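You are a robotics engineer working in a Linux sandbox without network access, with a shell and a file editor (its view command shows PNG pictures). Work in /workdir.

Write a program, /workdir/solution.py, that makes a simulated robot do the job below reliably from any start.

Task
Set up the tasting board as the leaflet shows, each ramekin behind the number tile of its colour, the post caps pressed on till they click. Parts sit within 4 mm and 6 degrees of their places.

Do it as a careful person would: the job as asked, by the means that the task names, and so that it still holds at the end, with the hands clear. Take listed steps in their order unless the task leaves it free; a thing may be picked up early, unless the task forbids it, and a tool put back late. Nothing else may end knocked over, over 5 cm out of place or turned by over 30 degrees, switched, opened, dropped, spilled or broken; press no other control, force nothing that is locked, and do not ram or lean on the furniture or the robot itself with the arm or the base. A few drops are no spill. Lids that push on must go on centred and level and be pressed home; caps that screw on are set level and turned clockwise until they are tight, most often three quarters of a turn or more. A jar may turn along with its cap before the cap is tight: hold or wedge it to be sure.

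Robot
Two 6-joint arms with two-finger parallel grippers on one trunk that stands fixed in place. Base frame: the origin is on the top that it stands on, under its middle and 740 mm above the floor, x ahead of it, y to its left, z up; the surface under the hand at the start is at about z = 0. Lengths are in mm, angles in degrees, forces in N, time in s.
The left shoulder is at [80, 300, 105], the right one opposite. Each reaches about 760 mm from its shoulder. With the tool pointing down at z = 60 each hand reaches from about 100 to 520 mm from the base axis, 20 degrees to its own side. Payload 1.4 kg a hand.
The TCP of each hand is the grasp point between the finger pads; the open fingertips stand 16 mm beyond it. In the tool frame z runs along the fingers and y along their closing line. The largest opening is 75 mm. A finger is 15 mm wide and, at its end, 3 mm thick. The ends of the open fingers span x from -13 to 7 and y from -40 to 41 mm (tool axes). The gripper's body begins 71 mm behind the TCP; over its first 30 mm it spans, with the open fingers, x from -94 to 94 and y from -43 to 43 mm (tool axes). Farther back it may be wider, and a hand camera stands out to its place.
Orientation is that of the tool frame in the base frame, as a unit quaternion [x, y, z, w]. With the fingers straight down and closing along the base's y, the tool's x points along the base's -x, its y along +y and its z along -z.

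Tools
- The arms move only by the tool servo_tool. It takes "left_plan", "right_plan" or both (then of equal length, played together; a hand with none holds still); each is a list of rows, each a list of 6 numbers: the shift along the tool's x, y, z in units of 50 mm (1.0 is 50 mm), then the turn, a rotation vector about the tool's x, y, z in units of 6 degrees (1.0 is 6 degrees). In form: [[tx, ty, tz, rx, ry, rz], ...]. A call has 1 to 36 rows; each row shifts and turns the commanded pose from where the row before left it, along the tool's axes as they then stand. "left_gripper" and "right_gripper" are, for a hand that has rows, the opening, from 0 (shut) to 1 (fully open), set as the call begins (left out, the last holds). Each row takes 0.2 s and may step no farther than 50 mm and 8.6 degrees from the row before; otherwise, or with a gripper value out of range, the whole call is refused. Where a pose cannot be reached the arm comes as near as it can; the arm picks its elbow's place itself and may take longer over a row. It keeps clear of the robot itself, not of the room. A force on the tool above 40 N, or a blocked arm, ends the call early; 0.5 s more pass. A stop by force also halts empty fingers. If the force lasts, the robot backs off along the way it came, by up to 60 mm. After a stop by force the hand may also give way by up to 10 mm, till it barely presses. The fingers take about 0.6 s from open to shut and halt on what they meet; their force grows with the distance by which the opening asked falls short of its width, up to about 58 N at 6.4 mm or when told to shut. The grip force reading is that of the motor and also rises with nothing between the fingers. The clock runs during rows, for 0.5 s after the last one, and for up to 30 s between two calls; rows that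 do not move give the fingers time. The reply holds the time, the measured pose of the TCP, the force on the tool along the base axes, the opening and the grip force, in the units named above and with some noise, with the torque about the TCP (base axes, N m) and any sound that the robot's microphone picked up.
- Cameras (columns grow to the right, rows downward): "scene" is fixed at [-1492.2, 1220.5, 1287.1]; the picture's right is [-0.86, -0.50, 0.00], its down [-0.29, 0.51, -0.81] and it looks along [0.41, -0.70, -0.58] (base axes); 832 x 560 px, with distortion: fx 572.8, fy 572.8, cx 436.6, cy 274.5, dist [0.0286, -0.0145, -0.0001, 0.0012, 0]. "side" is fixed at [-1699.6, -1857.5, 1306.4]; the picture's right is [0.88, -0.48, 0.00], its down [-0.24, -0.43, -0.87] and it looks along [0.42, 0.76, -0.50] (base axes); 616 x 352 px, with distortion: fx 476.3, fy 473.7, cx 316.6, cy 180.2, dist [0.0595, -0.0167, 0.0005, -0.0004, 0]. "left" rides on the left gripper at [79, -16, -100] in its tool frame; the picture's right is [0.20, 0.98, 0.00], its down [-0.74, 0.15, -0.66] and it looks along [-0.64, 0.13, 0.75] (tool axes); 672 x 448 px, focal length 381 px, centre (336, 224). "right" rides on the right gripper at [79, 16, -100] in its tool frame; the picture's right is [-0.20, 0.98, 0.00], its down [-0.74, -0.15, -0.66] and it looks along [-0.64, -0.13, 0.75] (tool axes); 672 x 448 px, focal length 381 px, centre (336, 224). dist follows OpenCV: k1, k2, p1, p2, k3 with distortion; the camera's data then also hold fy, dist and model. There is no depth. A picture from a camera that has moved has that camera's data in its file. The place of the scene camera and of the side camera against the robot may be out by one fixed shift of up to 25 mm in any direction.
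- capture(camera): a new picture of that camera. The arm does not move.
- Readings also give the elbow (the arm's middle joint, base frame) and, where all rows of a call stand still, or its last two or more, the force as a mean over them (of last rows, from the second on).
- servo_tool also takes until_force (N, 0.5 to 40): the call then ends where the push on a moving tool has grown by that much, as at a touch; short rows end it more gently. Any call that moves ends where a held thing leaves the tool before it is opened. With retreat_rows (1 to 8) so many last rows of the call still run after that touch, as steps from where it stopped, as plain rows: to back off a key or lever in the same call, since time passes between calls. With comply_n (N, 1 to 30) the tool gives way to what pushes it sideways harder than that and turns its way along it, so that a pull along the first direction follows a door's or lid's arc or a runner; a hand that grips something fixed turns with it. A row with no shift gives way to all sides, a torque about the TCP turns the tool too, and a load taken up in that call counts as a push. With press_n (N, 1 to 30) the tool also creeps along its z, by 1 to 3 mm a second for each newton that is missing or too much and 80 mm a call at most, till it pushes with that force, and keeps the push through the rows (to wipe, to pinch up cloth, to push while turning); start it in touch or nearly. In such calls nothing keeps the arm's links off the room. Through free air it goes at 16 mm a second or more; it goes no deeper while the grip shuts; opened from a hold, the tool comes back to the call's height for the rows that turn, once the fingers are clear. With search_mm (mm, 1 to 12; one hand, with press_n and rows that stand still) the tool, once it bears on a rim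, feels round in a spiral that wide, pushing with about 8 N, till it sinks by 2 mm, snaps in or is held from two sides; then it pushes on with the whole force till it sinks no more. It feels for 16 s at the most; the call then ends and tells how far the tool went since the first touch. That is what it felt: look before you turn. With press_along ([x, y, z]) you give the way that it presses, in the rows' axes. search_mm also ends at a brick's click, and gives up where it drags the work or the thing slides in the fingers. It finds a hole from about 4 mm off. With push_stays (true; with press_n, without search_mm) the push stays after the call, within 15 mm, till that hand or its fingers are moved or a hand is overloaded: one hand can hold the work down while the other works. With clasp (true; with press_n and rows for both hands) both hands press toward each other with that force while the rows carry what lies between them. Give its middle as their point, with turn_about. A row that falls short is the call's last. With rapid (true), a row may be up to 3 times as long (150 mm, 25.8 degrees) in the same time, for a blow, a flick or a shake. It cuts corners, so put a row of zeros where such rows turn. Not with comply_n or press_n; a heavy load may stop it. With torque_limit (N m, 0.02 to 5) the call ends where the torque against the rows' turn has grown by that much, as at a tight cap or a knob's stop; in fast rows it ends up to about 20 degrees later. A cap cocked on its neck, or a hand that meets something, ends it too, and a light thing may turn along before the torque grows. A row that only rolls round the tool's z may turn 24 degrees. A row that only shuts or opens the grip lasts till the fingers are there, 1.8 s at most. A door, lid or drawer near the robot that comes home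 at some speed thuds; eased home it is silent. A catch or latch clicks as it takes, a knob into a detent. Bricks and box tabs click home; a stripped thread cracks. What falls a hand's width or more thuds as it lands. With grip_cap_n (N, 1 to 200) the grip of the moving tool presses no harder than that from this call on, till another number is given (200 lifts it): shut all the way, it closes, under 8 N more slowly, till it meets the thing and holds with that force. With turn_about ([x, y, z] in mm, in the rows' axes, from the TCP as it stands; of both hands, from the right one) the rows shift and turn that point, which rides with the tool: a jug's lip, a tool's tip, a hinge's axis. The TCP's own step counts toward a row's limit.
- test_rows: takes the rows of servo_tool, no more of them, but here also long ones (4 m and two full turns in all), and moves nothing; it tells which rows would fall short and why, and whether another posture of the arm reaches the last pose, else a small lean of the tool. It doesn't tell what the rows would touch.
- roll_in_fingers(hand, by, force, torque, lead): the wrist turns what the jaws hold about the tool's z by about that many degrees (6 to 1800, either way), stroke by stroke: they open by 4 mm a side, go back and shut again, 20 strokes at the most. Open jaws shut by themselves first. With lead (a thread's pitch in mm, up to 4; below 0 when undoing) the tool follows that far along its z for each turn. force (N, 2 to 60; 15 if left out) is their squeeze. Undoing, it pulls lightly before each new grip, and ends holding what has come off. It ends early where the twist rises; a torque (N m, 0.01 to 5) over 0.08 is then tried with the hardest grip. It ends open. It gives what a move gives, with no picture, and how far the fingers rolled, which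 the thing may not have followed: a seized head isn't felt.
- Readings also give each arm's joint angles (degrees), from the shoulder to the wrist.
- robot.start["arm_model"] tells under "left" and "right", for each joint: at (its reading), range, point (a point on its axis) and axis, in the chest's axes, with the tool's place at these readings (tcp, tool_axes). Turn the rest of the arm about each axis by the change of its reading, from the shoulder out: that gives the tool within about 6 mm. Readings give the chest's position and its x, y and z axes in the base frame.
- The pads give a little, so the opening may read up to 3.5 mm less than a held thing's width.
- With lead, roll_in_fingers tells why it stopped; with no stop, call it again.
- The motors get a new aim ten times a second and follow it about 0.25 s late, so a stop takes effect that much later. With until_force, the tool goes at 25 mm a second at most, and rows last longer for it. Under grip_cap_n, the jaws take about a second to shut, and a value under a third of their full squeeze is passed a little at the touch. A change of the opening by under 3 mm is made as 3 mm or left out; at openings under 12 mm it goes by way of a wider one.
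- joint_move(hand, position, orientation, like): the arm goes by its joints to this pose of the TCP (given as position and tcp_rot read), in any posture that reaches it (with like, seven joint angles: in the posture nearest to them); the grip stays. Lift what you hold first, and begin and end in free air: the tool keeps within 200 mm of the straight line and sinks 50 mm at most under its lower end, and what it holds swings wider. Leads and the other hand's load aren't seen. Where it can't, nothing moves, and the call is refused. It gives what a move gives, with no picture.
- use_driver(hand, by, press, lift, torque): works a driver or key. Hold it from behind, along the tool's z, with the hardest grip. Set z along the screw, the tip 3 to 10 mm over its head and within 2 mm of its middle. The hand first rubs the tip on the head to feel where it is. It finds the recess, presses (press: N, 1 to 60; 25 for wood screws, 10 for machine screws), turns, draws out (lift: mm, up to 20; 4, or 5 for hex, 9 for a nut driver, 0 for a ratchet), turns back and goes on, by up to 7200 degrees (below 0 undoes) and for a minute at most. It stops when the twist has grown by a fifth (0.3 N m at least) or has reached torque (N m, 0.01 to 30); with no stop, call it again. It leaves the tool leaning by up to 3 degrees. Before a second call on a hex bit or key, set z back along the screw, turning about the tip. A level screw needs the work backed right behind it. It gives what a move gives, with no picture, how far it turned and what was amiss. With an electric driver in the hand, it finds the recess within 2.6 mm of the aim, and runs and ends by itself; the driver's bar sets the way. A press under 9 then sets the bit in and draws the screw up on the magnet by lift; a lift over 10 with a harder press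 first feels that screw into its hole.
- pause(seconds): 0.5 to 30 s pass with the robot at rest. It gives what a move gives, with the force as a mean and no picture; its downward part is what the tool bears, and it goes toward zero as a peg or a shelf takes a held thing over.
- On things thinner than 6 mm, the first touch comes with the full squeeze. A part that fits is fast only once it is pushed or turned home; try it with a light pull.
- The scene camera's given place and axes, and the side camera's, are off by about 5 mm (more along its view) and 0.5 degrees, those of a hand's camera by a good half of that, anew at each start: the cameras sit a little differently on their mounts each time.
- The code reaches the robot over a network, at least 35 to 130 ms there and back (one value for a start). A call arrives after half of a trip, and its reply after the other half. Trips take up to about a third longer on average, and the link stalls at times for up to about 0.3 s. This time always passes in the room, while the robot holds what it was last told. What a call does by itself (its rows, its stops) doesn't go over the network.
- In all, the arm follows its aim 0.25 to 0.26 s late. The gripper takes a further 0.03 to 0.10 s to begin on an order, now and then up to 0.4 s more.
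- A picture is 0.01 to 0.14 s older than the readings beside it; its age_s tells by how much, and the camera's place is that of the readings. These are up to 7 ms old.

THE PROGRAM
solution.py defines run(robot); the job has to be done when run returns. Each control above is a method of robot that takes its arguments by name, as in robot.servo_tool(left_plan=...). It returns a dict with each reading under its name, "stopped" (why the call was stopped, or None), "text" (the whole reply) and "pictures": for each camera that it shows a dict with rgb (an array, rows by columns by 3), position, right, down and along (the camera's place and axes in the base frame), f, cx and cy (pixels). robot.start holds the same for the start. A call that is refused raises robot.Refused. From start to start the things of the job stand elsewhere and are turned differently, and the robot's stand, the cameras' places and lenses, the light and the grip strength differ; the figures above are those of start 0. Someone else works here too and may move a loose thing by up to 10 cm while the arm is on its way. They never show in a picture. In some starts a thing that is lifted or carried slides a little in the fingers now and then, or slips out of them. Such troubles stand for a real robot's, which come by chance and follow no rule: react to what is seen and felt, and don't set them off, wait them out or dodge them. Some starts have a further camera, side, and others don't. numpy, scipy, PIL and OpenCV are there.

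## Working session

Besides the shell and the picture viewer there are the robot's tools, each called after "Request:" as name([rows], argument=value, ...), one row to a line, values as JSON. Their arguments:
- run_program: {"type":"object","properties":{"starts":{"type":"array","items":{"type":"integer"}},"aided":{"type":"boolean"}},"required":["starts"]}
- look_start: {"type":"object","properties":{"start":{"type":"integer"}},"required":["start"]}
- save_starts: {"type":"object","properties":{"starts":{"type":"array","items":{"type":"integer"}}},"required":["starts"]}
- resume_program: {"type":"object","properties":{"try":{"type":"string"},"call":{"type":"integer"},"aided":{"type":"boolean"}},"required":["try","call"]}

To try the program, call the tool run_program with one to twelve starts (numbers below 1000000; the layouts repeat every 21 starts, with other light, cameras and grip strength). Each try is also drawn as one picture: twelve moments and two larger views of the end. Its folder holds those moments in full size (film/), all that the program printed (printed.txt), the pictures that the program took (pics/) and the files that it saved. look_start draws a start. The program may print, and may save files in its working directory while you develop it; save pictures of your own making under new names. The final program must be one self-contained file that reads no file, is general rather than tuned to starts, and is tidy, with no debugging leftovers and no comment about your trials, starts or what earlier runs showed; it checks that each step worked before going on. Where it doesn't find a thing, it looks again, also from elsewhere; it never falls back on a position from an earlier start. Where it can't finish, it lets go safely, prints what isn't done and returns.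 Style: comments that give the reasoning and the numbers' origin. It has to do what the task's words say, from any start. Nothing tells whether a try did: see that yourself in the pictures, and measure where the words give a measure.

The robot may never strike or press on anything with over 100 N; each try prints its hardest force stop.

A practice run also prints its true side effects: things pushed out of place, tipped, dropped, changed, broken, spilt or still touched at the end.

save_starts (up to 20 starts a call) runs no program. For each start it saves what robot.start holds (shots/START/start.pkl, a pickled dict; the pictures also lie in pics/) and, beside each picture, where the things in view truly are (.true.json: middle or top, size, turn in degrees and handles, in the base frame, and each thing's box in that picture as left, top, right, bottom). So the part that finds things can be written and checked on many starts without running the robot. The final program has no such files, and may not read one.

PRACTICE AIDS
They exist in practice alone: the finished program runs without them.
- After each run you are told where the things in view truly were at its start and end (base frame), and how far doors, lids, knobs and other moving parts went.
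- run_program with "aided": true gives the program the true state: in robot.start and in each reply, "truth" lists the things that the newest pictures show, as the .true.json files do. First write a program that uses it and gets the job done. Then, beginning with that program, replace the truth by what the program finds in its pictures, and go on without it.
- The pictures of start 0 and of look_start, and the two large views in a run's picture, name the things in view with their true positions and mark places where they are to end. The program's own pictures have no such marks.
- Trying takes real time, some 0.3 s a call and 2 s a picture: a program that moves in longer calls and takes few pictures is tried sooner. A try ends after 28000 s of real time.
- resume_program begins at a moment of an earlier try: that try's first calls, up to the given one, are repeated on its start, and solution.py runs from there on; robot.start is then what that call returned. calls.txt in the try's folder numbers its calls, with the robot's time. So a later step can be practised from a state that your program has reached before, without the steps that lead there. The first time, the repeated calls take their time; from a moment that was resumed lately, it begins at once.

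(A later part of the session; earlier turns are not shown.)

View /workdir/view/a.png

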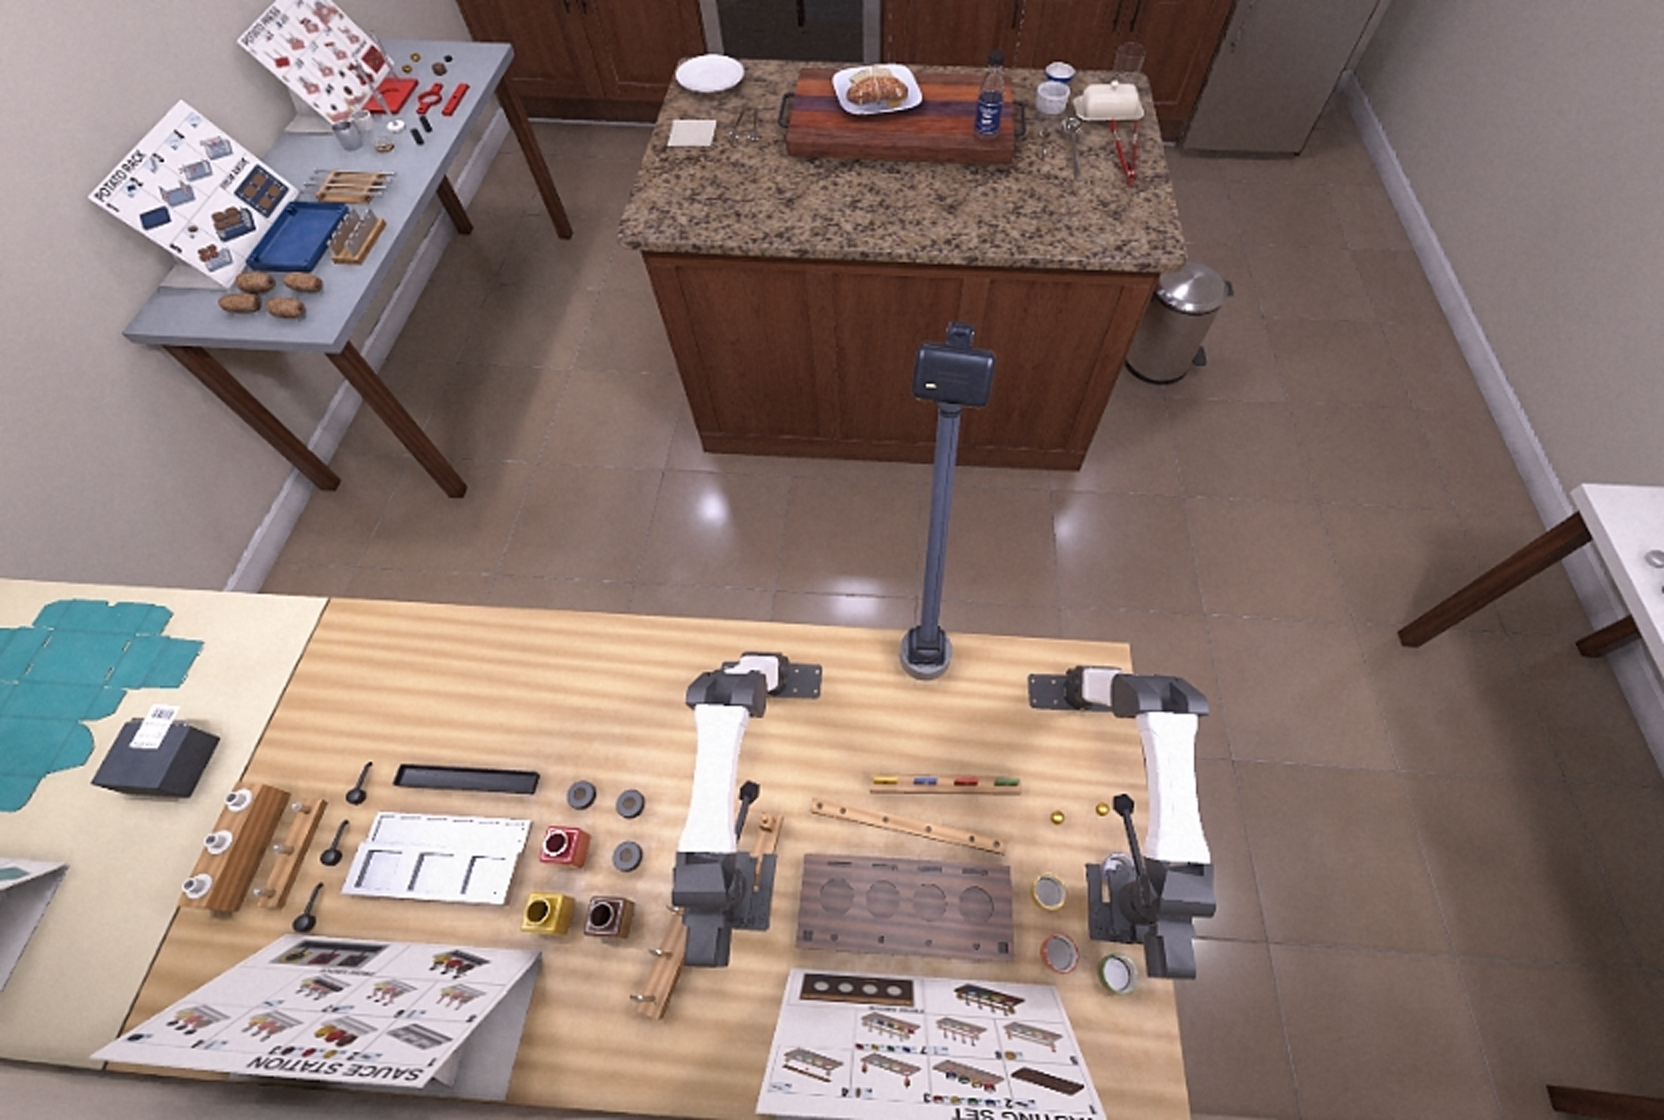

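View /workdir/view/b.png

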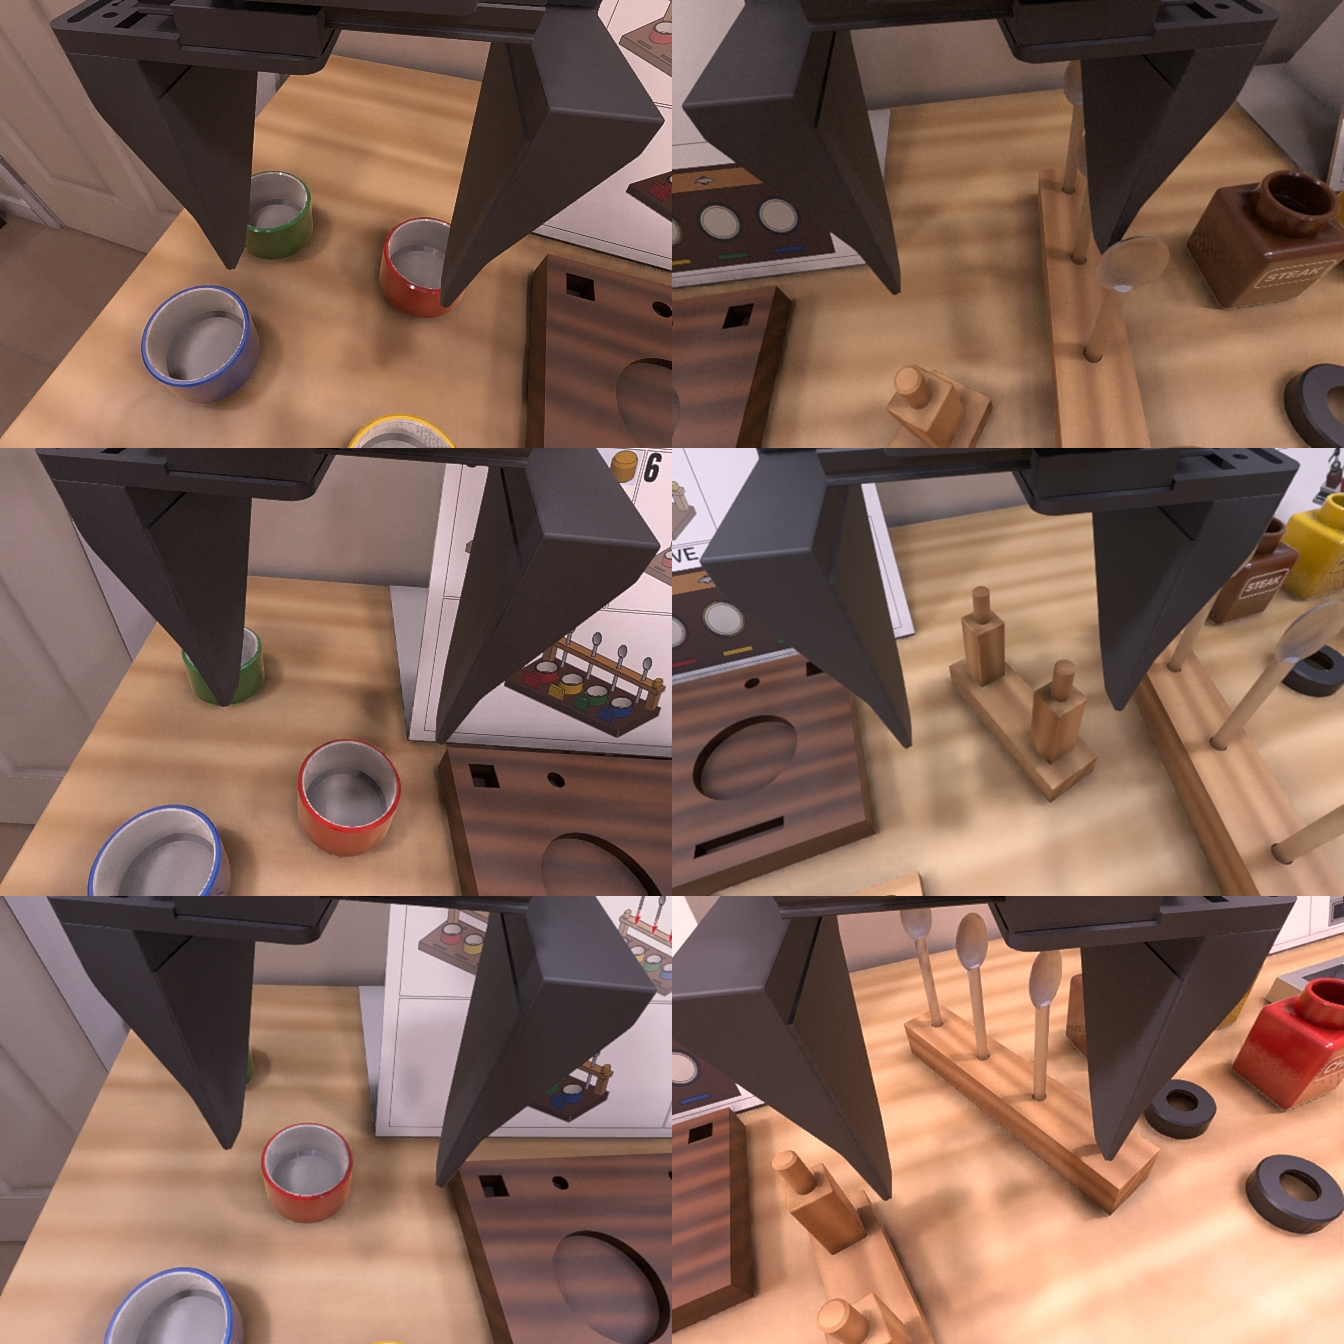

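```bash
cd /workdir; cat > solution.py <<'E'
import numpy as np, os, sys, pickle
from scipy.spatial.transform import Rotation as Rot
DOWN=np.diag([-1.,1,-1])
def ori(yaw=0,pitch=0):
    return Rot.from_euler('z',yaw,degrees=True).as_matrix()@Rot.from_euler('y',-pitch,degrees=True).as_matrix()@DOWN
def rows(p0,R0,p1,R1,step=30,ang=6):
    rv=Rot.from_matrix(R0.T@R1).as_rotvec()
    n=int(max(1,np.ceil(np.linalg.norm(p1-p0)/step),np.ceil(np.degrees(np.linalg.norm(rv))/ang)))
    out=[];R=R0
    for i in range(n):
        out.append(list(R.T@(p1-p0)/n/50)+list(np.degrees(rv)/n/6))
        R=R@Rot.from_rotvec(rv/n).as_matrix()
    return [[float(x) for x in r] for r in out]
def run(robot):
    print(os.getcwd(),os.listdir('.'),os.path.exists('/workdir/dev'),[m for m in dir(robot) if m[0]!='_'])
    r=robot.start
    cmd={h:(np.array(r[h+'_position']),Rot.from_quat(r[h+'_tcp_rot']).as_matrix()) for h in ('left','right')}
    def show(r,h):
        p=np.array(r[h+'_position']);R=Rot.from_quat(r[h+'_tcp_rot']).as_matrix()
        print(h,r['t'],'cmd',cmd[h][0].round(1),'err',(p-cmd[h][0]).round(1),Rot.from_matrix(R@cmd[h][1].T).as_rotvec(degrees=True).round(1),r[h+'_ft_force'],r['stopped'],list(r['pictures']))
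    def go(h,p,R):
        p=np.array(p,float)
        r=robot.servo_tool(**{h+'_plan':rows(*cmd[h],p,R)})
        cmd[h]=(p,R);show(r,h);return r
    r=go('left',cmd['left'][0],cmd['left'][1]);print(r['text'],r.keys())
    go('left',cmd['left'][0],cmd['left'][1])
    go('left',[400,292,220],ori())
    r=go('left',[400,292,220],ori())
    r=robot.capture(camera='left');print(r['text'],r.keys())
    for p,R in (([380,100,260],ori(-10,30)),([430,30,250],ori(-10,45)),([480,30,220],ori(-10,50)),([480,100,200],ori(-10,50)),([480,-40,200],ori(-10,50)),([480,30,150],ori(-10,50)),([350,60,260],ori(-10,0)),([250,100,260],ori(-10,0)),([200,100,200],ori(-10,-20)),([200,250,200],ori(-10,-20))):
        r=go('left',p,R)
        if 'left' not in r['pictures']: robot.capture(camera='left')
    print(robot.test_rows(left_plan=[[-10,0,0,0,0,0],[-5,0,0,0,0,0]]))
E
```

```text
(no output)
```

Request:
run_program(starts=[0])

```text
start 0: the program ran to its end; ended at 20 s after 26 calls; force stops 0; side effects: none; picture: runs/003_start0/film.png
truly, at the start (base frame, mm): tasting board middle [449.0, 32.0, 12.0], turned -82.0 degrees; tasting ramekin middle [483.0, 275.0, 17.0], turned -99.0 degrees; number tile middle [250.0, 114.0, 23.0], turned -98.0 degrees; tasting spoon middle [441.0, -375.0, 70.0], turned -59.0 degrees; tasting ramekin middle [398.0, 273.0, 17.0], turned -71.0 degrees; number tile middle [229.0, -28.0, 23.0], turned -98.0 degrees; tasting spoon middle [493.0, -345.0, 70.0], turned -59.0 degrees; tasting ramekin middle [460.0, 357.0, 17.0], turned -81.0 degrees; number tile middle [260.0, 185.0, 23.0], turned -98.0 degrees; tasting spoon middle [544.0, -314.0, 70.0], turned -59.0 degrees; tasting ramekin middle [333.0, 373.0, 17.0],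 turned -88.0 degrees; number tile middle [239.0, 43.0, 23.0], turned -98.0 degrees; tasting spoon middle [596.0, -284.0, 70.0], turned -59.0 degrees; rail post middle [441.0, -183.0, 49.0], turned -87.0 degrees; rail post middle [512.0, -179.0, 49.0], turned -87.0 degrees; spoon rail middle [343.0, 16.0, 6.0], turned -84.0 degrees
truly, at the end (base frame, mm): tasting board middle [449.0, 32.0, 12.0], turned -82.0 degrees; tasting ramekin middle [483.0, 275.0, 17.0], turned -99.0 degrees; number tile middle [250.0, 114.0, 23.0], turned -98.0 degrees; tasting spoon middle [441.0, -375.0, 70.0], turned -59.0 degrees; tasting ramekin middle [398.0, 273.0, 17.0], turned -71.0 degrees; number tile middle [229.0, -28.0, 23.0], turned -98.0 degrees; tasting spoon middle [493.0, -345.0, 70.0], turned -59.0 degrees; tasting ramekin middle [460.0, 357.0, 17.0], turned -81.0 degrees; number tile middle [260.0, 185.0, 23.0], turned -98.0 degrees; tasting spoon middle [544.0, -314.0, 70.0], turned -59.0 degrees; tasting ramekin middle [333.0, 373.0, 17.0], turned -88.0 degrees; number tile middle [239.0, 43.0, 23.0], turned -98.0 degrees; tasting spoon middle [596.0, -284.0, 70.0], turned -59.0 degrees; rail post middle [441.0, -183.0, 49.0], turned -87.0 degrees; rail post middle [512.0, -179.0, 49.0], turned -87.0 degrees; spoon rail middle [343.0, 16.0, 6.0], turned -84.0 degrees
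.0]
right_gripper_width: 75.1
right_finger_force: 0.0
right_joint angles: [0.6, 25.7, 0.0, 73.7, 80.8, 88.9, 1.0]
right_elbow: [195.0, -299.0, 343.2]
left joints allow a turn about the tool's z of: [120.0, -120.0]
chest position: [-0.1, 0.1, 104.9]
chest axes: [[1.0, 0.0, 0.0], [0.0, 1.0, 0.0], [0.0, 0.0, 1.0]] dict_keys(['stopped', 'text', 't', 'left_position', 'left_tcp_rot', 'left_ft_force', 'left_mean force', 'left_ft_torque', 'left_gripper_width', 'left_finger_force', 'left_joint angles', 'left_elbow', 'right_position', 'right_tcp_rot', 'right_ft_force', 'right_mean force', 'right_ft_torque', 'right_gripper_width', 'right_finger_force', 'right_joint angles', 'right_elbow', "left joints allow a turn about the tool's z of", 'chest position', 'chest axes', 'pictures'])
left 1.8 cmd [397.8 292.  114.3] err [ 0.1 -0.4  0. ] [-0.   0.1 -0. ] [0.3, -0.2, 0.0] None []
left 2.8 cmd [400. 292. 220.] err [  0.  -1. -70.] [-1.1 -0.9  0.3] [-6.9, 0.2, -4.4] None []
left 3.6 cmd [400. 292. 220.] err [ -3.   -1.2 -69.6] [-1.  -0.3  0.2] [-9.7, 0.2, -5.1] None []
taken dict_keys(['stopped', 'text', 'taken', 'pictures'])
left 5.7 cmd [380. 100. 260.] err [ -3.5   0.2 -69.5] [-0.2  2.9 -1.7] [5.8, -3.2, 3.6] None []
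left 7.1 cmd [430.  30. 250.] err [ -7.6   5.5 -57.8] [-0.6  1.3 -1.1] [1.1, -0.5, 3.2] None []
left 8.2 cmd [480.  30. 220.] err [ -8.3   1.6 -60.6] [-0.8  1.5  0.7] [0.3, -1.7, 2.9] None []
left 9.5 cmd [480. 100. 200.] err [ -1.2   4.9 -74.1] [0.3 1.6 2.2] [6.2, -5.2, 2.7] None []
left 11.3 cmd [480. -40. 200.] err [ -0.1  -2.2 -58.9] [-1.8 -0.7 -1.3] [-7.0, 8.2, -4.7] None []
left 12.6 cmd [480.  30. 150.] err [ -3.1   4.  -83.8] [1.4 2.5 2.1] [6.2, -7.7, 0.1] None []
left 15.0 cmd [350.  60. 260.] err [ 25.5  -5.2 -84.1] [ -2.6 -11.6  -0.8] [-9.9, 5.9, -7.1] None []
left 16.5 cmd [250. 100. 260.] err [  26.8   -0.3 -108.6] [-0.9 -8.2 -0.5] [6.0, -3.1, 4.4] None []
left 18.1 cmd [200. 100. 200.] err [  41.7   -6.4 -106.6] [ -1.9 -11.2  -0. ] [1.2, -0.3, 3.5] None []
left 19.8 cmd [200. 250. 200.] err [  36.   -14.4 -121. ] [-2.3 -8.3  2.2] [6.1, -2.2, 1.8] None []
{'stopped': None, 'text': 'left hand would fall short: row 1, 2 (row 1: joint 4 at its end (1 is at the shoulder); short by 282.0 mm and 0.0 degrees; no clear posture reaches the last pose from here)', 'left hand would fall short': 'row 1, 2 (row 1: joint 4 at its end (1 is at the shoulder); short by 282.0 mm and 0.0 degrees; no clear posture reaches the last pose from here)', 'pictures': {}}
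```

```bash
cd /workdir; ls -R runs/003_start0; head -c 3500 runs/003_start0/printed.txt; cat runs/003_start0/calls.txt | cut -c1-300
```

```text
runs/003_start0:
calls.txt
film
film.png
pics
printed.txt
solution.py

runs/003_start0/film:
00_0s.png
01_0s.png
02_6s.png
03_6s.png
04_6s.png
05_11s.png
06_11s.png
07_17s.png
08_17s.png
09_17s.png
10_20s.png
11_20s.png

runs/003_start0/pics:
000_left.json
000_left.png
000_right.json
000_right.png
000_scene.json
000_scene.png
000_side.json
000_side.png
005_left.json
005_left.png
008_left.json
008_left.png
010_left.json
010_left.png
012_left.json
012_left.png
014_left.json
014_left.png
017_left.json
017_left.png
019_left.json
019_left.png
021_left.json
021_left.png
024_left.json
024_left.png
026_left.json
026_left.png
028_left.json
028_left.png
/workdir/runs/003_start0 ['.link', 'solution.py', 'printed.txt', 'pics'] True ['Refused', 'start']
left 0.8 cmd [397.8 292.  114.3] err [ 0.1 -0.4  0. ] [-0.   0.1 -0. ] [-1.0, -0.1, -0.3] None []
t: 0.8
left_position: [397.9, 291.6, 114.3]
left_tcp_rot: [-0.004, 1.0, -0.009, -0.003]
left_ft_force: [-1.0, -0.1, -0.3]
left_mean force: [0.29, -0.32, 0.32]
left_ft_torque: [-0.01, 0.0, 0.0]
left_gripper_width: 75.1
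left_finger_force: 0.1
left_joint angles: [0.8, 24.9, 0.0, 76.7, 78.7, 88.9, 1.2]
left_elbow: [191.1, 298.1, 343.9]
right_position: [401.1, -292.4, 121.8]
right_tcp_rot: [0.003, 1.0, 0.01, -0.003]
right_ft_force: [1.4, 0.6, -0.3]
right_mean force: [-0.11, -0.09, 0.38]
right_ft_torque: [0.03, 0.04, 0.0]
right_gripper_width: 75.1
right_finger_force: 0.0
right_joint angles: [0.6, 25.7, 0.0, 73.7, 80.8, 88.9, 1.0]
right_elbow: [195.0, -299.0, 343.2]
left joints allow a turn about the tool's z of: [120.0, -120.0]
chest position: [-0.1, 0.1, 104.9]
chest axes: [[1.0, 0.0, 0.0], [0.0, 1.0, 0.0], [0.0, 0.0, 1.0]] dict_keys(['stopped', 'text', 't', 'left_position', 'left_tcp_rot', 'left_ft_force', 'left_mean force', 'left_ft_torque', 'left_gripper_width', 'left_finger_force', 'left_joint angles', 'left_elbow', 'right_position', 'right_tcp_rot', 'right_ft_force', 'right_mean force', 'right_ft_torque', 'right_gripper_width', 'right_finger_force', 'right_joint angles', 'right_elbow', "left joints allow a turn about the tool's z of", 'chest position', 'chest axes', 'pictures'])
left 1.8 cmd [397.8 292.  114.3] err [ 0.1 -0.4  0. ] [-0.   0.1 -0. ] [0.3, -0.2, 0.0] None []
left 2.8 cmd [400. 292. 220.] err [  0.  -1. -70.] [-1.1 -0.9  0.3] [-6.9, 0.2, -4.4] None []
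left 3.6 cmd [400. 292. 220.] err [ -3.   -1.2 -69.6] [-1.  -0.3  0.2] [-9.7, 0.2, -5.1] None []
taken dict_keys(['stopped', 'text', 'taken', 'pictures'])
left 5.7 cmd [380. 100. 260.] err [ -3.5   0.2 -69.5] [-0.2  2.9 -1.7] [5.8, -3.2, 3.6] None []
left 7.1 cmd [430.  30. 250.] err [ -7.6   5.5 -57.8] [-0.6  1.3 -1.1] [1.1, -0.5, 3.2] None []
left 8.2 cmd [480.  30. 220.] err [ -8.3   1.6 -60.6] [-0.8  1.5  0.7] [0.3, -1.7, 2.9] None []
left 9.5 cmd [480. 100. 200.] err [ -1.2   4.9 -74.1] [0.3 1.6 2.2] [6.2, -5.2, 2.7] None []
left 11.3 cmd [480. -40. 200.] err [ -0.1  -2.2 -58.9] [-1.8 -0.7 -1.3] [-7.0, 8.2, -4.7] None []
left 12.6 cmd [480.  30. 150.] err [ -3.1   4.  -83.8] [1.4 2.5 2.1] [6.2, -7.7, 0.1] None []
left 15.0 cmd [350.  60. 260.] err [ 25.5  -5.2 -84.1] [ -2.6 -11.6  -0.8] [-9.9, 5.9, -7.1] None []
left 16.5 cmd [250. 100. 260.] err [  26.8   -0.3 -108.6] [-0.9 -8.2 -0.5] [6.0, -3.1, 4.4] None []
left 18.1 cmd [200. 100. 200.] err [  41.7   -6.4 -106.6] [ -1.9 -11.2  -0. ] [1.2, -0.3, 3.5] None []
left 19.8 cmd [200. 250. 200.] err [  36.   -14.4 -121. ] [-2.3 -8.3  2.2] [6.1, -2.2, 1.8] None []
{'stopped': None, 'text': 'left hand would fall short: row 1, 2 (row 1: joint 4 at its end (1 is at the shoulder); short by 282.0 mm and 0.0 degrees; no clear posture reaches the last pose from here)', 'left hand would fall short': 'row 1, 2 (row 1: joint 4 at its end (1 is at the shoulder); short by 282.0 mm and 0.0 degrees; no clear posture reaches the last pose from here)', 'pictures': {}}
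1 0.8 s servo_tool
2 1.8 s servo_tool
3 2.8 s servo_tool
4 3.6 s servo_tool
5 3.7 s capture
6 5.7 s servo_tool
7 5.9 s capture
8 7.1 s servo_tool
9 7.2 s capture
10 8.2 s servo_tool
11 8.3 s capture
12 9.5 s servo_tool
13 9.6 s capture
14 11.3 s servo_tool
15 11.4 s capture
16 12.6 s servo_tool
17 12.7 s capture
18 15.0 s servo_tool
19 15.1 s capture
20 16.5 s servo_tool
21 16.6 s capture
22 18.1 s servo_tool
23 18.2 s capture
24 19.8 s servo_tool
25 19.9 s capture
26 20.0 s test_rows
```

View /workdir/runs/003_start0/film.png

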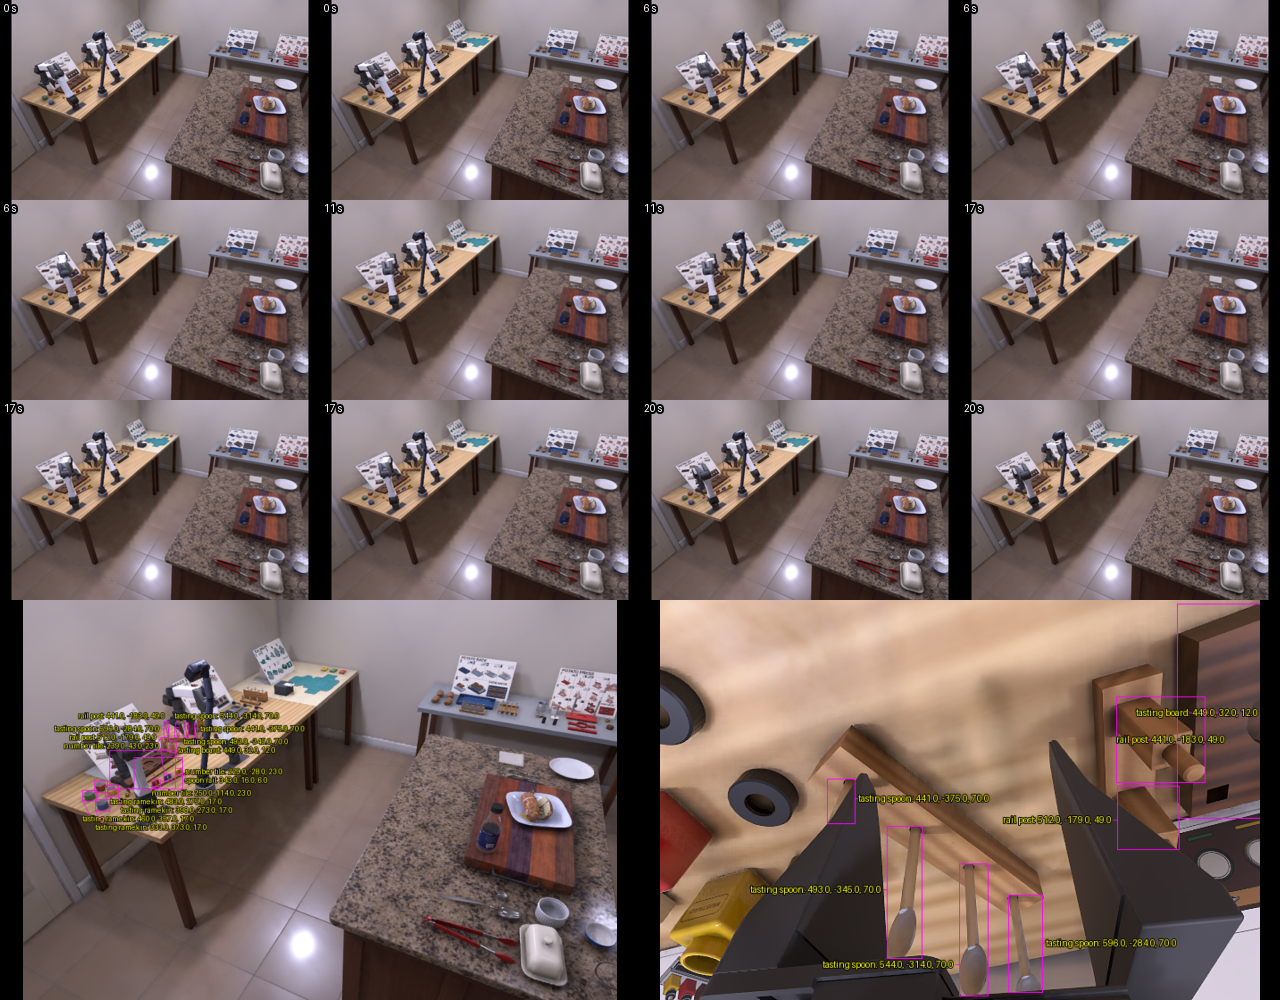

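```bash
cd /workdir; cat > dev/mont.py <<'E'
import cv2,sys,numpy as np
def mont(files,out='/workdir/view/a.png',cols=2,sc=1.0,flip=True):
    ims=[]
    for f in files:
        im=cv2.imread(f)
        if flip and ('left' in f or 'right' in f): im=im[::-1,::-1].copy()
        im=cv2.resize(im,(int(672*sc),int(448*sc)),interpolation=cv2.INTER_AREA if sc<1 else cv2.INTER_CUBIC)
        cv2.putText(im,f.split('/')[-1][:-4],(3,14),0,0.5,(0,255,255),1)
        ims.append(im)
    while len(ims)%cols: ims.append(np.zeros_like(ims[0]))
    cv2.imwrite(out,np.vstack([np.hstack(ims[i:i+cols]) for i in range(0,len(ims),cols)]))
if __name__=='__main__':
    mont(sys.argv[4:],'/workdir/view/'+sys.argv[1]+'.png',int(sys.argv[2]),float(sys.argv[3]))
E
cd runs/003_start0/pics; python3 /workdir/dev/mont.py a 2 1 008_left.png 010_left.png 012_left.png 014_left.png 017_left.png 019_left.png;  python3 /workdir/dev/mont.py b 2 1 021_left.png 024_left.png 026_left.png 028_left.png
```

```text
(no output)
```

View /workdir/view/a.png

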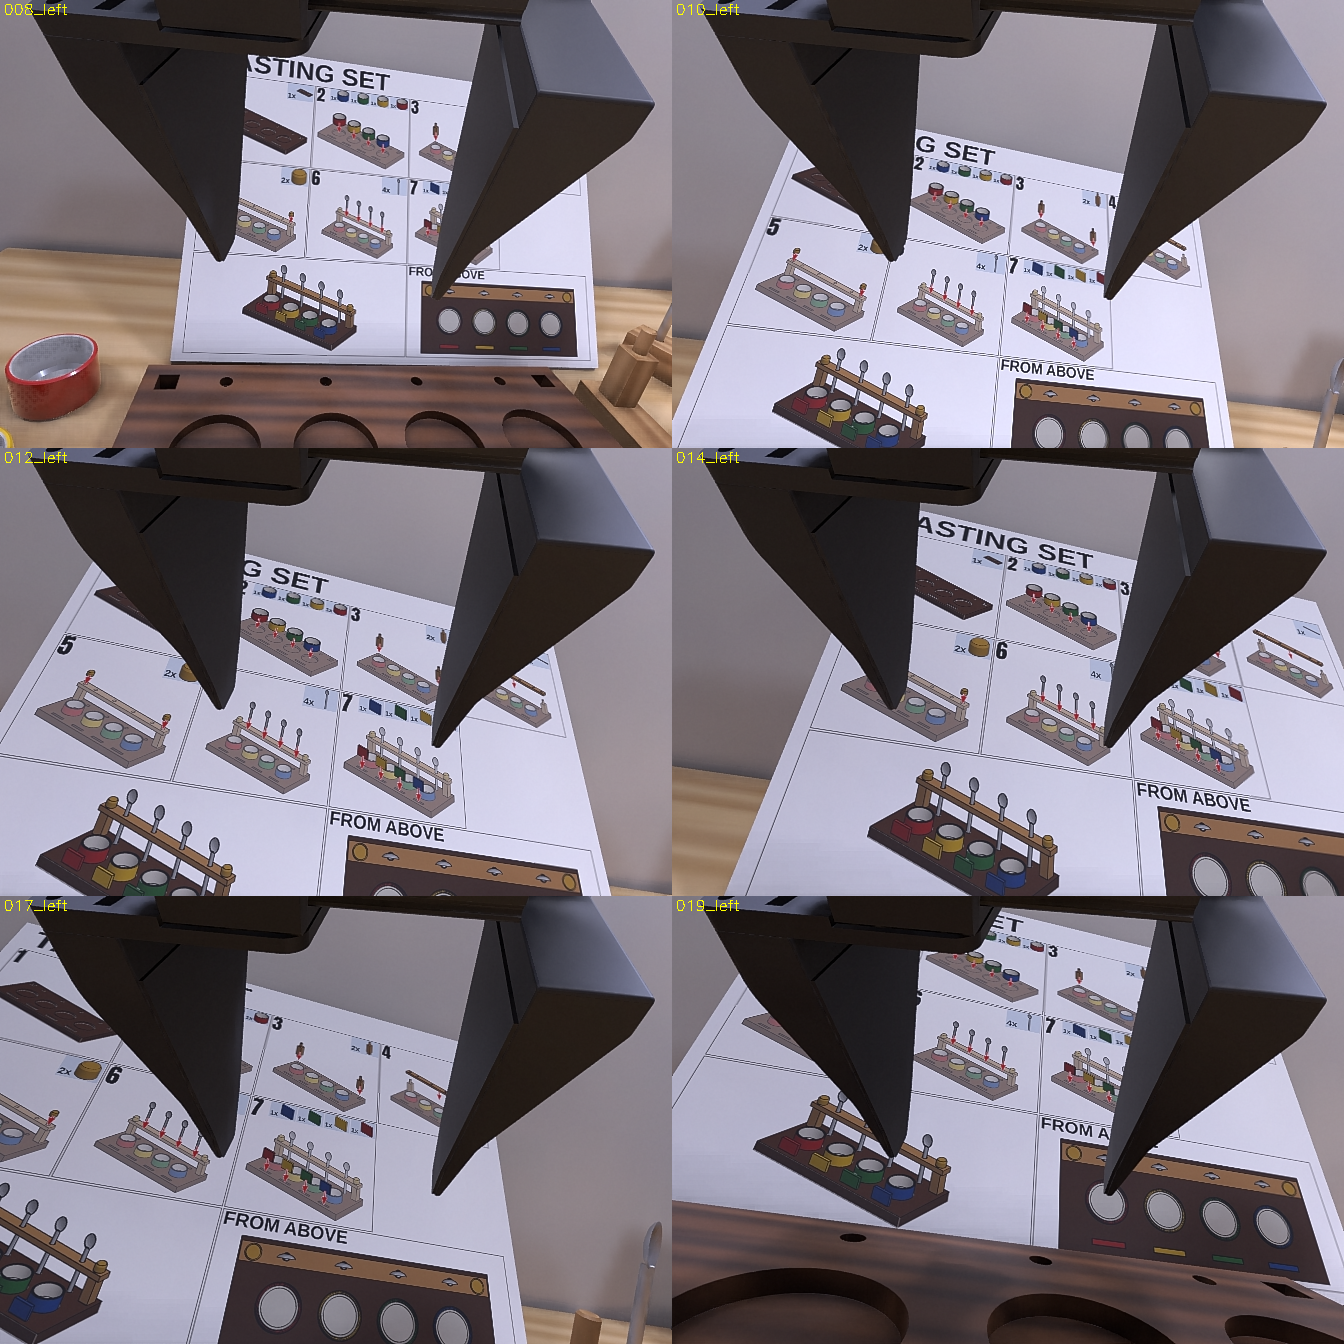

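View /workdir/view/b.png

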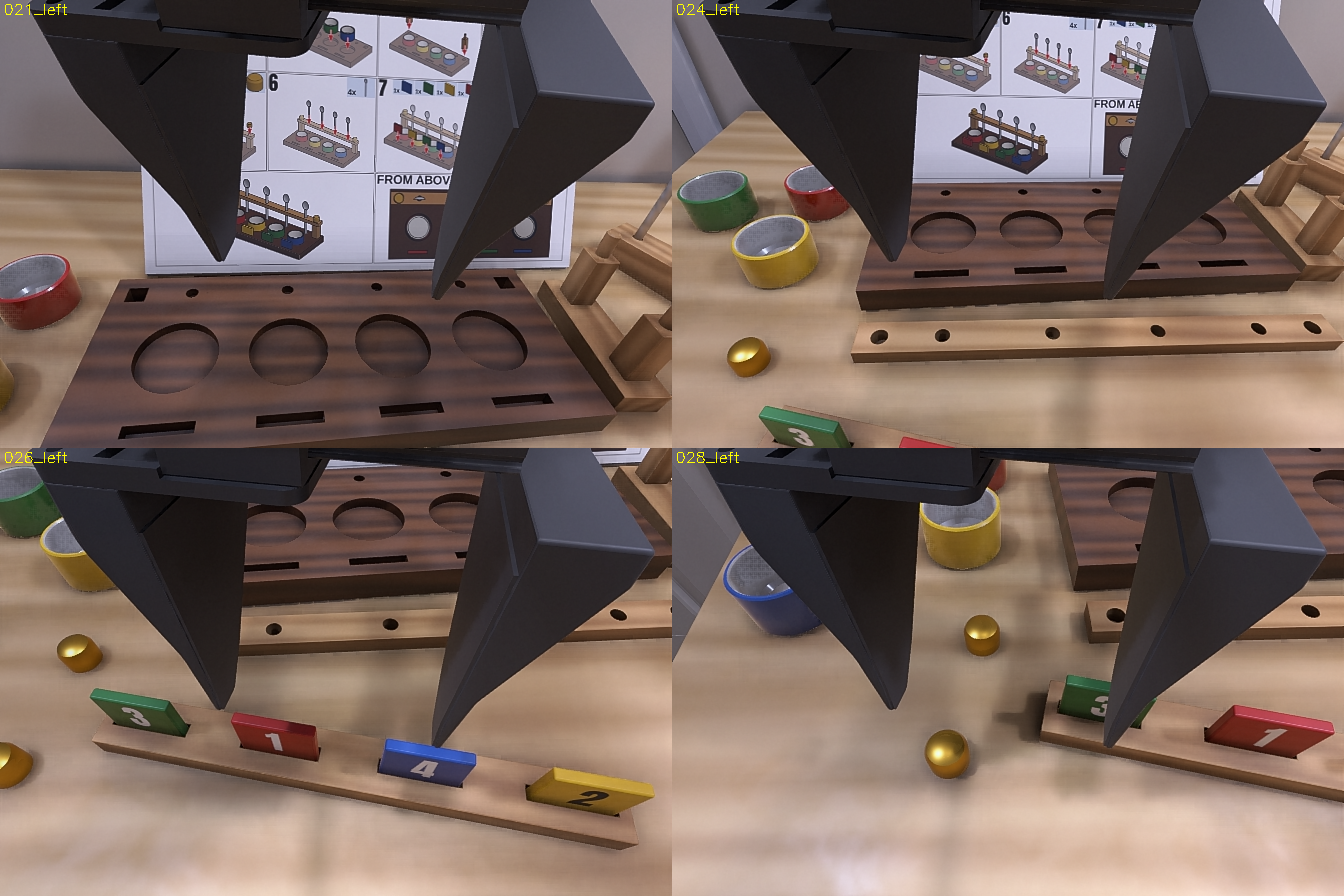

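```bash
cd /workdir; cat > dev/kin.py <<'E'
import numpy as np
from scipy.spatial.transform import Rotation as Rot
J=[0,1,3,4,5,6]
def rodr(v):
    t=np.sqrt(v[0]*v[0]+v[1]*v[1]+v[2]*v[2])
    K=np.array([[0,-v[2],v[1]],[v[2],0,-v[0]],[-v[1],v[0],0]])
    if t<1e-9: return np.eye(3)+K
    return np.eye(3)+np.sin(t)/t*K+(1-np.cos(t))/t**2*K@K
def logr(R): return Rot.from_matrix(R).as_rotvec()
DOWN=np.diag([-1.,1,-1])
def rz(a): return rodr(np.radians([0,0,a]))
def ry(a): return rodr(np.radians([0,a,0]))
def rx(a): return rodr(np.radians([a,0,0]))
def ori(yaw=0,pitch=0,roll=0): return rz(yaw)@ry(-pitch)@rz(roll)@DOWN
class Kin:
    def __init__(s,start,h):
        m=start['arm_model'][h];c=np.array(start['chest position'])
        s.q0=np.radians(m['at'])[J];s.lim=np.radians(m['range'])[J]
        s.pt=np.array(m['point'])[J]+c;s.ax=np.array(m['axis'])[J];s.ax/=np.linalg.norm(s.ax,axis=1)[:,None]
        s.p0=np.array(m['tcp'])+c;u,_,v=np.linalg.svd(np.array(m['tool_axes']).T);s.R0=u@v
    def fk(s,q,full=False):
        R=np.eye(3);t=np.zeros(3);A=[];P=[];F=[]
        for i in range(6):
            A.append(R@s.ax[i]);P.append(R@s.pt[i]+t)
            Ri=rodr(s.ax[i]*(q[i]-s.q0[i]));t=t+R@(s.pt[i]-Ri@s.pt[i]);R=R@Ri;F.append((R,t))
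        p=R@s.p0+t
        if full: return p,R@s.R0,np.array(A),np.array(P),F
        return p,R@s.R0
    def jac(s,q):
        p,R,A,P,F=s.fk(q,True)
        return p,R,np.vstack([np.cross(A,p-P).T,A.T])
    def ik(s,p,R,q=None):
        q=(s.q0 if q is None else q).copy()
        W=np.array([1,1,1,200,200,200.])
        for i in range(60):
            pc,Rc,Jm=s.jac(q);e=np.r_[p-pc,logr(R@Rc.T)]*W;Jm=Jm*W[:,None]
            if np.abs(e).max()<0.01: return q,True
            d=np.linalg.solve(Jm.T@Jm+np.eye(6)*1,Jm.T@e)
            q+=d*min(1,0.4/np.abs(d).max())
        return q,False
    def margin(s,p,R):
        q,ok=s.ik(np.array(p,float),R)
        return (np.degrees(np.minimum(q-s.lim[:,0],s.lim[:,1]-q).min()) if ok else -99),np.degrees(q)
E
cd dev; python3 - <<'E'
from kin import *
import pickle
st=pickle.load(open('../shots/0/start.pkl','rb'))
k=Kin(st,'left')
for pitch,roll in ((0,0),(0,90),(15,0),(15,90),(30,0),(45,0)):
    print('pitch',pitch,'roll',roll)
    for z in (300,250,200,170,140,110,80,50,20):
        print('%4d'%z,' '.join('%4d'%k.margin([60+r,300,z],ori(0,pitch,roll))[0] for r in range(100,720,40)))
print('    ',' '.join('%4d'%r for r in range(100,720,40)))
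for s in (0,4,9):
    st=pickle.load(open(f'../shots/{s}/start.pkl','rb'))
    for h in ('left','right'):
        k=Kin(st,h);p,R,A,P,F=k.fk(np.radians([0,0,90,0,90,0]),True);print(h,p.round(1),R.round(3).tolist(),P.round(1).tolist(),A.round(3).tolist())
E
cd ..; python3 - <<'E'
import pickle,cv2,numpy as np
def g(s,c): return pickle.load(open(f'shots/{s}/start.pkl','rb'))['pictures'][c]['rgb'][:,:,::-1]
ims=[cv2.resize(g(s,'right')[::-1,::-1],(384,256),interpolation=cv2.INTER_AREA) for s in range(20)]
cv2.imwrite('view/a.png',np.vstack([np.hstack(ims[i:i+4]) for i in range(0,20,4)]))
E
```

```text
pitch 0 roll 0
 300  -32  -31  -31  -33  -99  -99  -99  -99  -99  -99  -99  -99  -99  -99  -99  -99
 250  -20  -18  -17  -17  -19  -25  -99  -99  -99  -99  -99  -99  -99  -99  -99  -99
 200  -10   -7   -5   -4   -5   -8  -14  -99  -99  -99  -99  -99  -99  -99  -99  -99
 170   -4    0    1    2    1    0   -4  -13  -99  -99  -99  -99  -99  -99  -99  -99
 140    2    5    8    9    8    6    3   -3  -99  -99  -99  -99  -99  -99  -99  -99
 110    8   12   15   15   15   13   10    4   -6  -99  -99  -99  -99  -99  -99  -99
  80   15   19   22   22   22   20   17   11    3  -99  -99  -99  -99  -99  -99  -99
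  50   22   27   29   29   29   26   23   18   10  -99  -99  -99  -99  -99  -99  -99
  20   26   33   37   37   35   33   29   24   17    4  -99  -99  -99  -99  -99  -99
pitch 0 roll 90
 300  -35  -32  -31  -31  -33  -99  -99  -99  -99  -99  -99  -99  -99  -99  -99  -99
 250  -24  -20  -18  -17  -17  -19  -24  -99  -99  -99  -99  -99  -99  -99  -99  -99
 200  -14  -10   -7   -5   -4   -5   -8  -13  -99  -99  -99  -99  -99  -99  -99  -99
 170   -8   -3    0    1    2    1    0   -4  -13  -99  -99  -99  -99  -99  -99  -99
 140   -2    2    5    8    9    8    6    3   -2  -99  -99  -99  -99  -99  -99  -99
 110    3    8   12   15   15   15   13   10    5   -5  -99  -99  -99  -99  -99  -99
  80   10   15   19   22   22   22   20   17   12    3  -99  -99  -99  -99  -99  -99
  50   17   23   27   29   29   29   27   23   18   11  -99  -99  -99  -99  -99  -99
  20   21   26   33   37   37   35   33   29   24   17    5  -99  -99  -99  -99  -99
pitch 15 roll 0
 300  -23  -20  -17  -17  -18  -23  -99  -99  -99  -99  -99  -99  -99  -99  -99  -99
 250  -12   -8   -5   -3   -2   -3   -7  -99  -99  -99  -99  -99  -99  -99  -99  -99
 200   -3    1    5    8    9    9    7    4   -5  -99  -99  -99  -99  -99  -99  -99
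 170    2    7   11   14   16   16   15   12    6  -99  -99  -99  -99  -99  -99  -99
 140    7   13   18   21   23   23   22   19   15    5  -99  -99  -99  -99  -99  -99
 110   13   19   24   28   29   30   29   26   22   15  -99  -99  -99  -99  -99  -99
  80   18   26   31   35   36   37   35   33   29   23   10  -99  -99  -99  -99  -99
  50   25   30   35   41   43   43   42   40   35   30   20  -99  -99  -99  -99  -99
  20   19   23   29   36   44   51   49   46   42   36   27  -99  -99  -99  -99  -99
pitch 15 roll 90
 300  -26  -21  -17  -15  -13  -14  -17  -99  -99  -99  -99  -99  -99  -99  -99  -99
 250  -16  -11   -6   -3   -1    0    0   -3  -10  -99  -99  -99  -99  -99  -99  -99
 200   -8   -1    3    7   10   11   11   10    7    0  -99  -99  -99  -99  -99  -99
 170   -2    4    9   13   16   18   18   17   15    9   -3  -99  -99  -99  -99  -99
 140    2    9   15   20   23   25   25   24   22   18    9  -99  -99  -99  -99  -99
 110    7   15   22   27   30   32   32   31   29   25   18  -99  -99  -99  -99  -99
  80   12   21   28   34   37   37   36   35   34   31   25   15  -99  -99  -99  -99
  50   18   24   28   33   39   37   36   35   34   33   32   23  -99  -99  -99  -99
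  20   15   17   22   28   35   37   36   35   34   33   33   30  -99  -99  -99  -99
pitch 30 roll 0
 300  -13   -8   -3    0    1    2    0   -4  -99  -99  -99  -99  -99  -99  -99  -99
 250   -3    1    6   10   13   15   15   14   10  -99  -99  -99  -99  -99  -99  -99
 200    4   10   16   21   24   26   27   27   25   20    7  -99  -99  -99  -99  -99
 170    8   15   22   27   31   33   34   34   32   28   21  -99  -99  -99  -99  -99
 140   12   20   27   33   37   40   41   41   39   36   30   18  -99  -99  -99  -99
 110   16   26   33   40   44   47   48   48   46   43   38   29  -99  -99  -99  -99
  80   20   28   31   35   41   48   55   54   53   49   45   37  -99  -99  -99  -99
  50   20   21   24   29   35   42   51   60   59   56   51   44   30  -99  -99  -99
  20   13   14   18   23   30   37   46   56   66   62   57   50   39  -99  -99  -99
pitch 45 roll 0
 300   -1    4   10   15   19   22   24   25   23   19  -99  -99  -99  -99  -99  -99
 250    5   12   19   25   30   33   36   37   37   35   31   18  -99  -99  -99  -99
 200   11   19   27   34   40   44   47   49   49   48   45   40   19  -99  -99  -99
 170   14   23   32   39   46   50   54   55   56   55   52   48   39  -99  -99  -99
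 140   14   23   33   37   40   45   51   58   63   62   59   55   48  -99  -99  -99
 110    9   19   28   30   34   39   45   52   61   68   66   62   56   35  -99  -99
  80    4   15   21   23   27   33   39   47   56   66   72   68   62   45  -99  -99
  50   -2   11   14   16   21   27   34   43   52   62   73   74   68   52  -99  -99
  20   -9    7    7   10   15   22   30   39   48   58   69   80   74   57   21  -99
      100  140  180  220  260  300  340  380  420  460  500  540  580  620  660  700
left [565.2 300.1 385. ] [[0.0, -0.0, 1.0], [0.0, 1.0, 0.0], [-1.0, 0.0, 0.0]] [[59.9, 300.1, 64.0], [79.9, 300.0, 104.9], [79.9, 300.0, 369.0], [324.9, 300.0, 429.0], [398.8, 300.0, 468.5], [434.2, 300.1, 429.0]] [[0.0, 0.0, -1.0], [0.0, 1.0, 0.0], [0.0, 1.0, 0.0], [0.0, 1.0, 0.0], [-0.0, 0.0, 1.0], [-1.0, -0.0, -0.0]]
right [ 565.1 -299.9  384.9] [[-0.0, 0.0, 1.0], [-0.0, 1.0, -0.0], [-1.0, -0.0, -0.0]] [[59.9, -299.9, 64.0], [79.9, -299.9, 104.9], [79.9, -299.9, 368.9], [324.9, -299.9, 428.9], [398.9, -299.9, 468.4], [434.2, -299.9, 428.9]] [[0.0, 0.0, 1.0], [-0.0, 1.0, 0.0], [-0.0, 1.0, 0.0], [-0.0, 1.0, -0.0], [-0.0, -0.0, -1.0], [1.0, -0.0, -0.0]]
left [565.2 300.1 385.2] [[-0.0, -0.0, 1.0], [-0.0, 1.0, 0.0], [-1.0, -0.0, -0.0]] [[59.9, 300.1, 64.2], [79.9, 300.1, 105.1], [79.8, 300.1, 369.2], [324.9, 300.1, 429.2], [398.9, 300.1, 468.7], [434.2, 300.1, 429.2]] [[0.0, 0.0, -1.0], [0.0, 1.0, 0.0], [0.0, 1.0, 0.0], [0.0, 1.0, -0.0], [-0.0, 0.0, 1.0], [-1.0, -0.0, 0.0]]
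right [ 565.2 -299.9  385.1] [[0.0, -0.0, 1.0], [-0.0, 1.0, 0.0], [-1.0, -0.0, 0.0]] [[59.9, -299.9, 64.2], [79.9, -299.9, 105.1], [79.9, -299.8, 369.1], [324.9, -299.9, 429.1], [398.9, -299.9, 468.6], [434.2, -299.9, 429.1]] [[0.0, 0.0, 1.0], [-0.0, 1.0, 0.0], [-0.0, 1.0, 0.0], [-0.0, 1.0, 0.0], [0.0, -0.0, -1.0], [1.0, 0.0, 0.0]]
left [565.3 300.  384.8] [[0.0, -0.0, 1.0], [0.0, 1.0, 0.0], [-1.0, 0.0, 0.0]] [[60.0, 300.0, 63.9], [80.0, 300.0, 104.8], [79.9, 300.0, 368.8], [325.0, 299.9, 428.8], [399.0, 300.0, 468.4], [434.3, 300.0, 428.8]] [[0.0, 0.0, -1.0], [0.0, 1.0, 0.0], [0.0, 1.0, -0.0], [0.0, 1.0, 0.0], [-0.0, 0.0, 1.0], [-1.0, -0.0, -0.0]]
right [ 565.3 -300.   384.8] [[-0.0, -0.0, 1.0], [-0.0, 1.0, 0.0], [-1.0, -0.0, -0.0]] [[60.0, -300.0, 63.9], [80.0, -300.0, 104.8], [79.9, -300.0, 368.9], [325.0, -300.0, 428.8], [399.0, -300.0, 468.3], [434.3, -300.0, 428.8]] [[0.0, 0.0, 1.0], [0.0, 1.0, 0.0], [0.0, 1.0, -0.0], [0.0, 1.0, -0.0], [-0.0, -0.0, -1.0], [1.0, 0.0, -0.0]]
```

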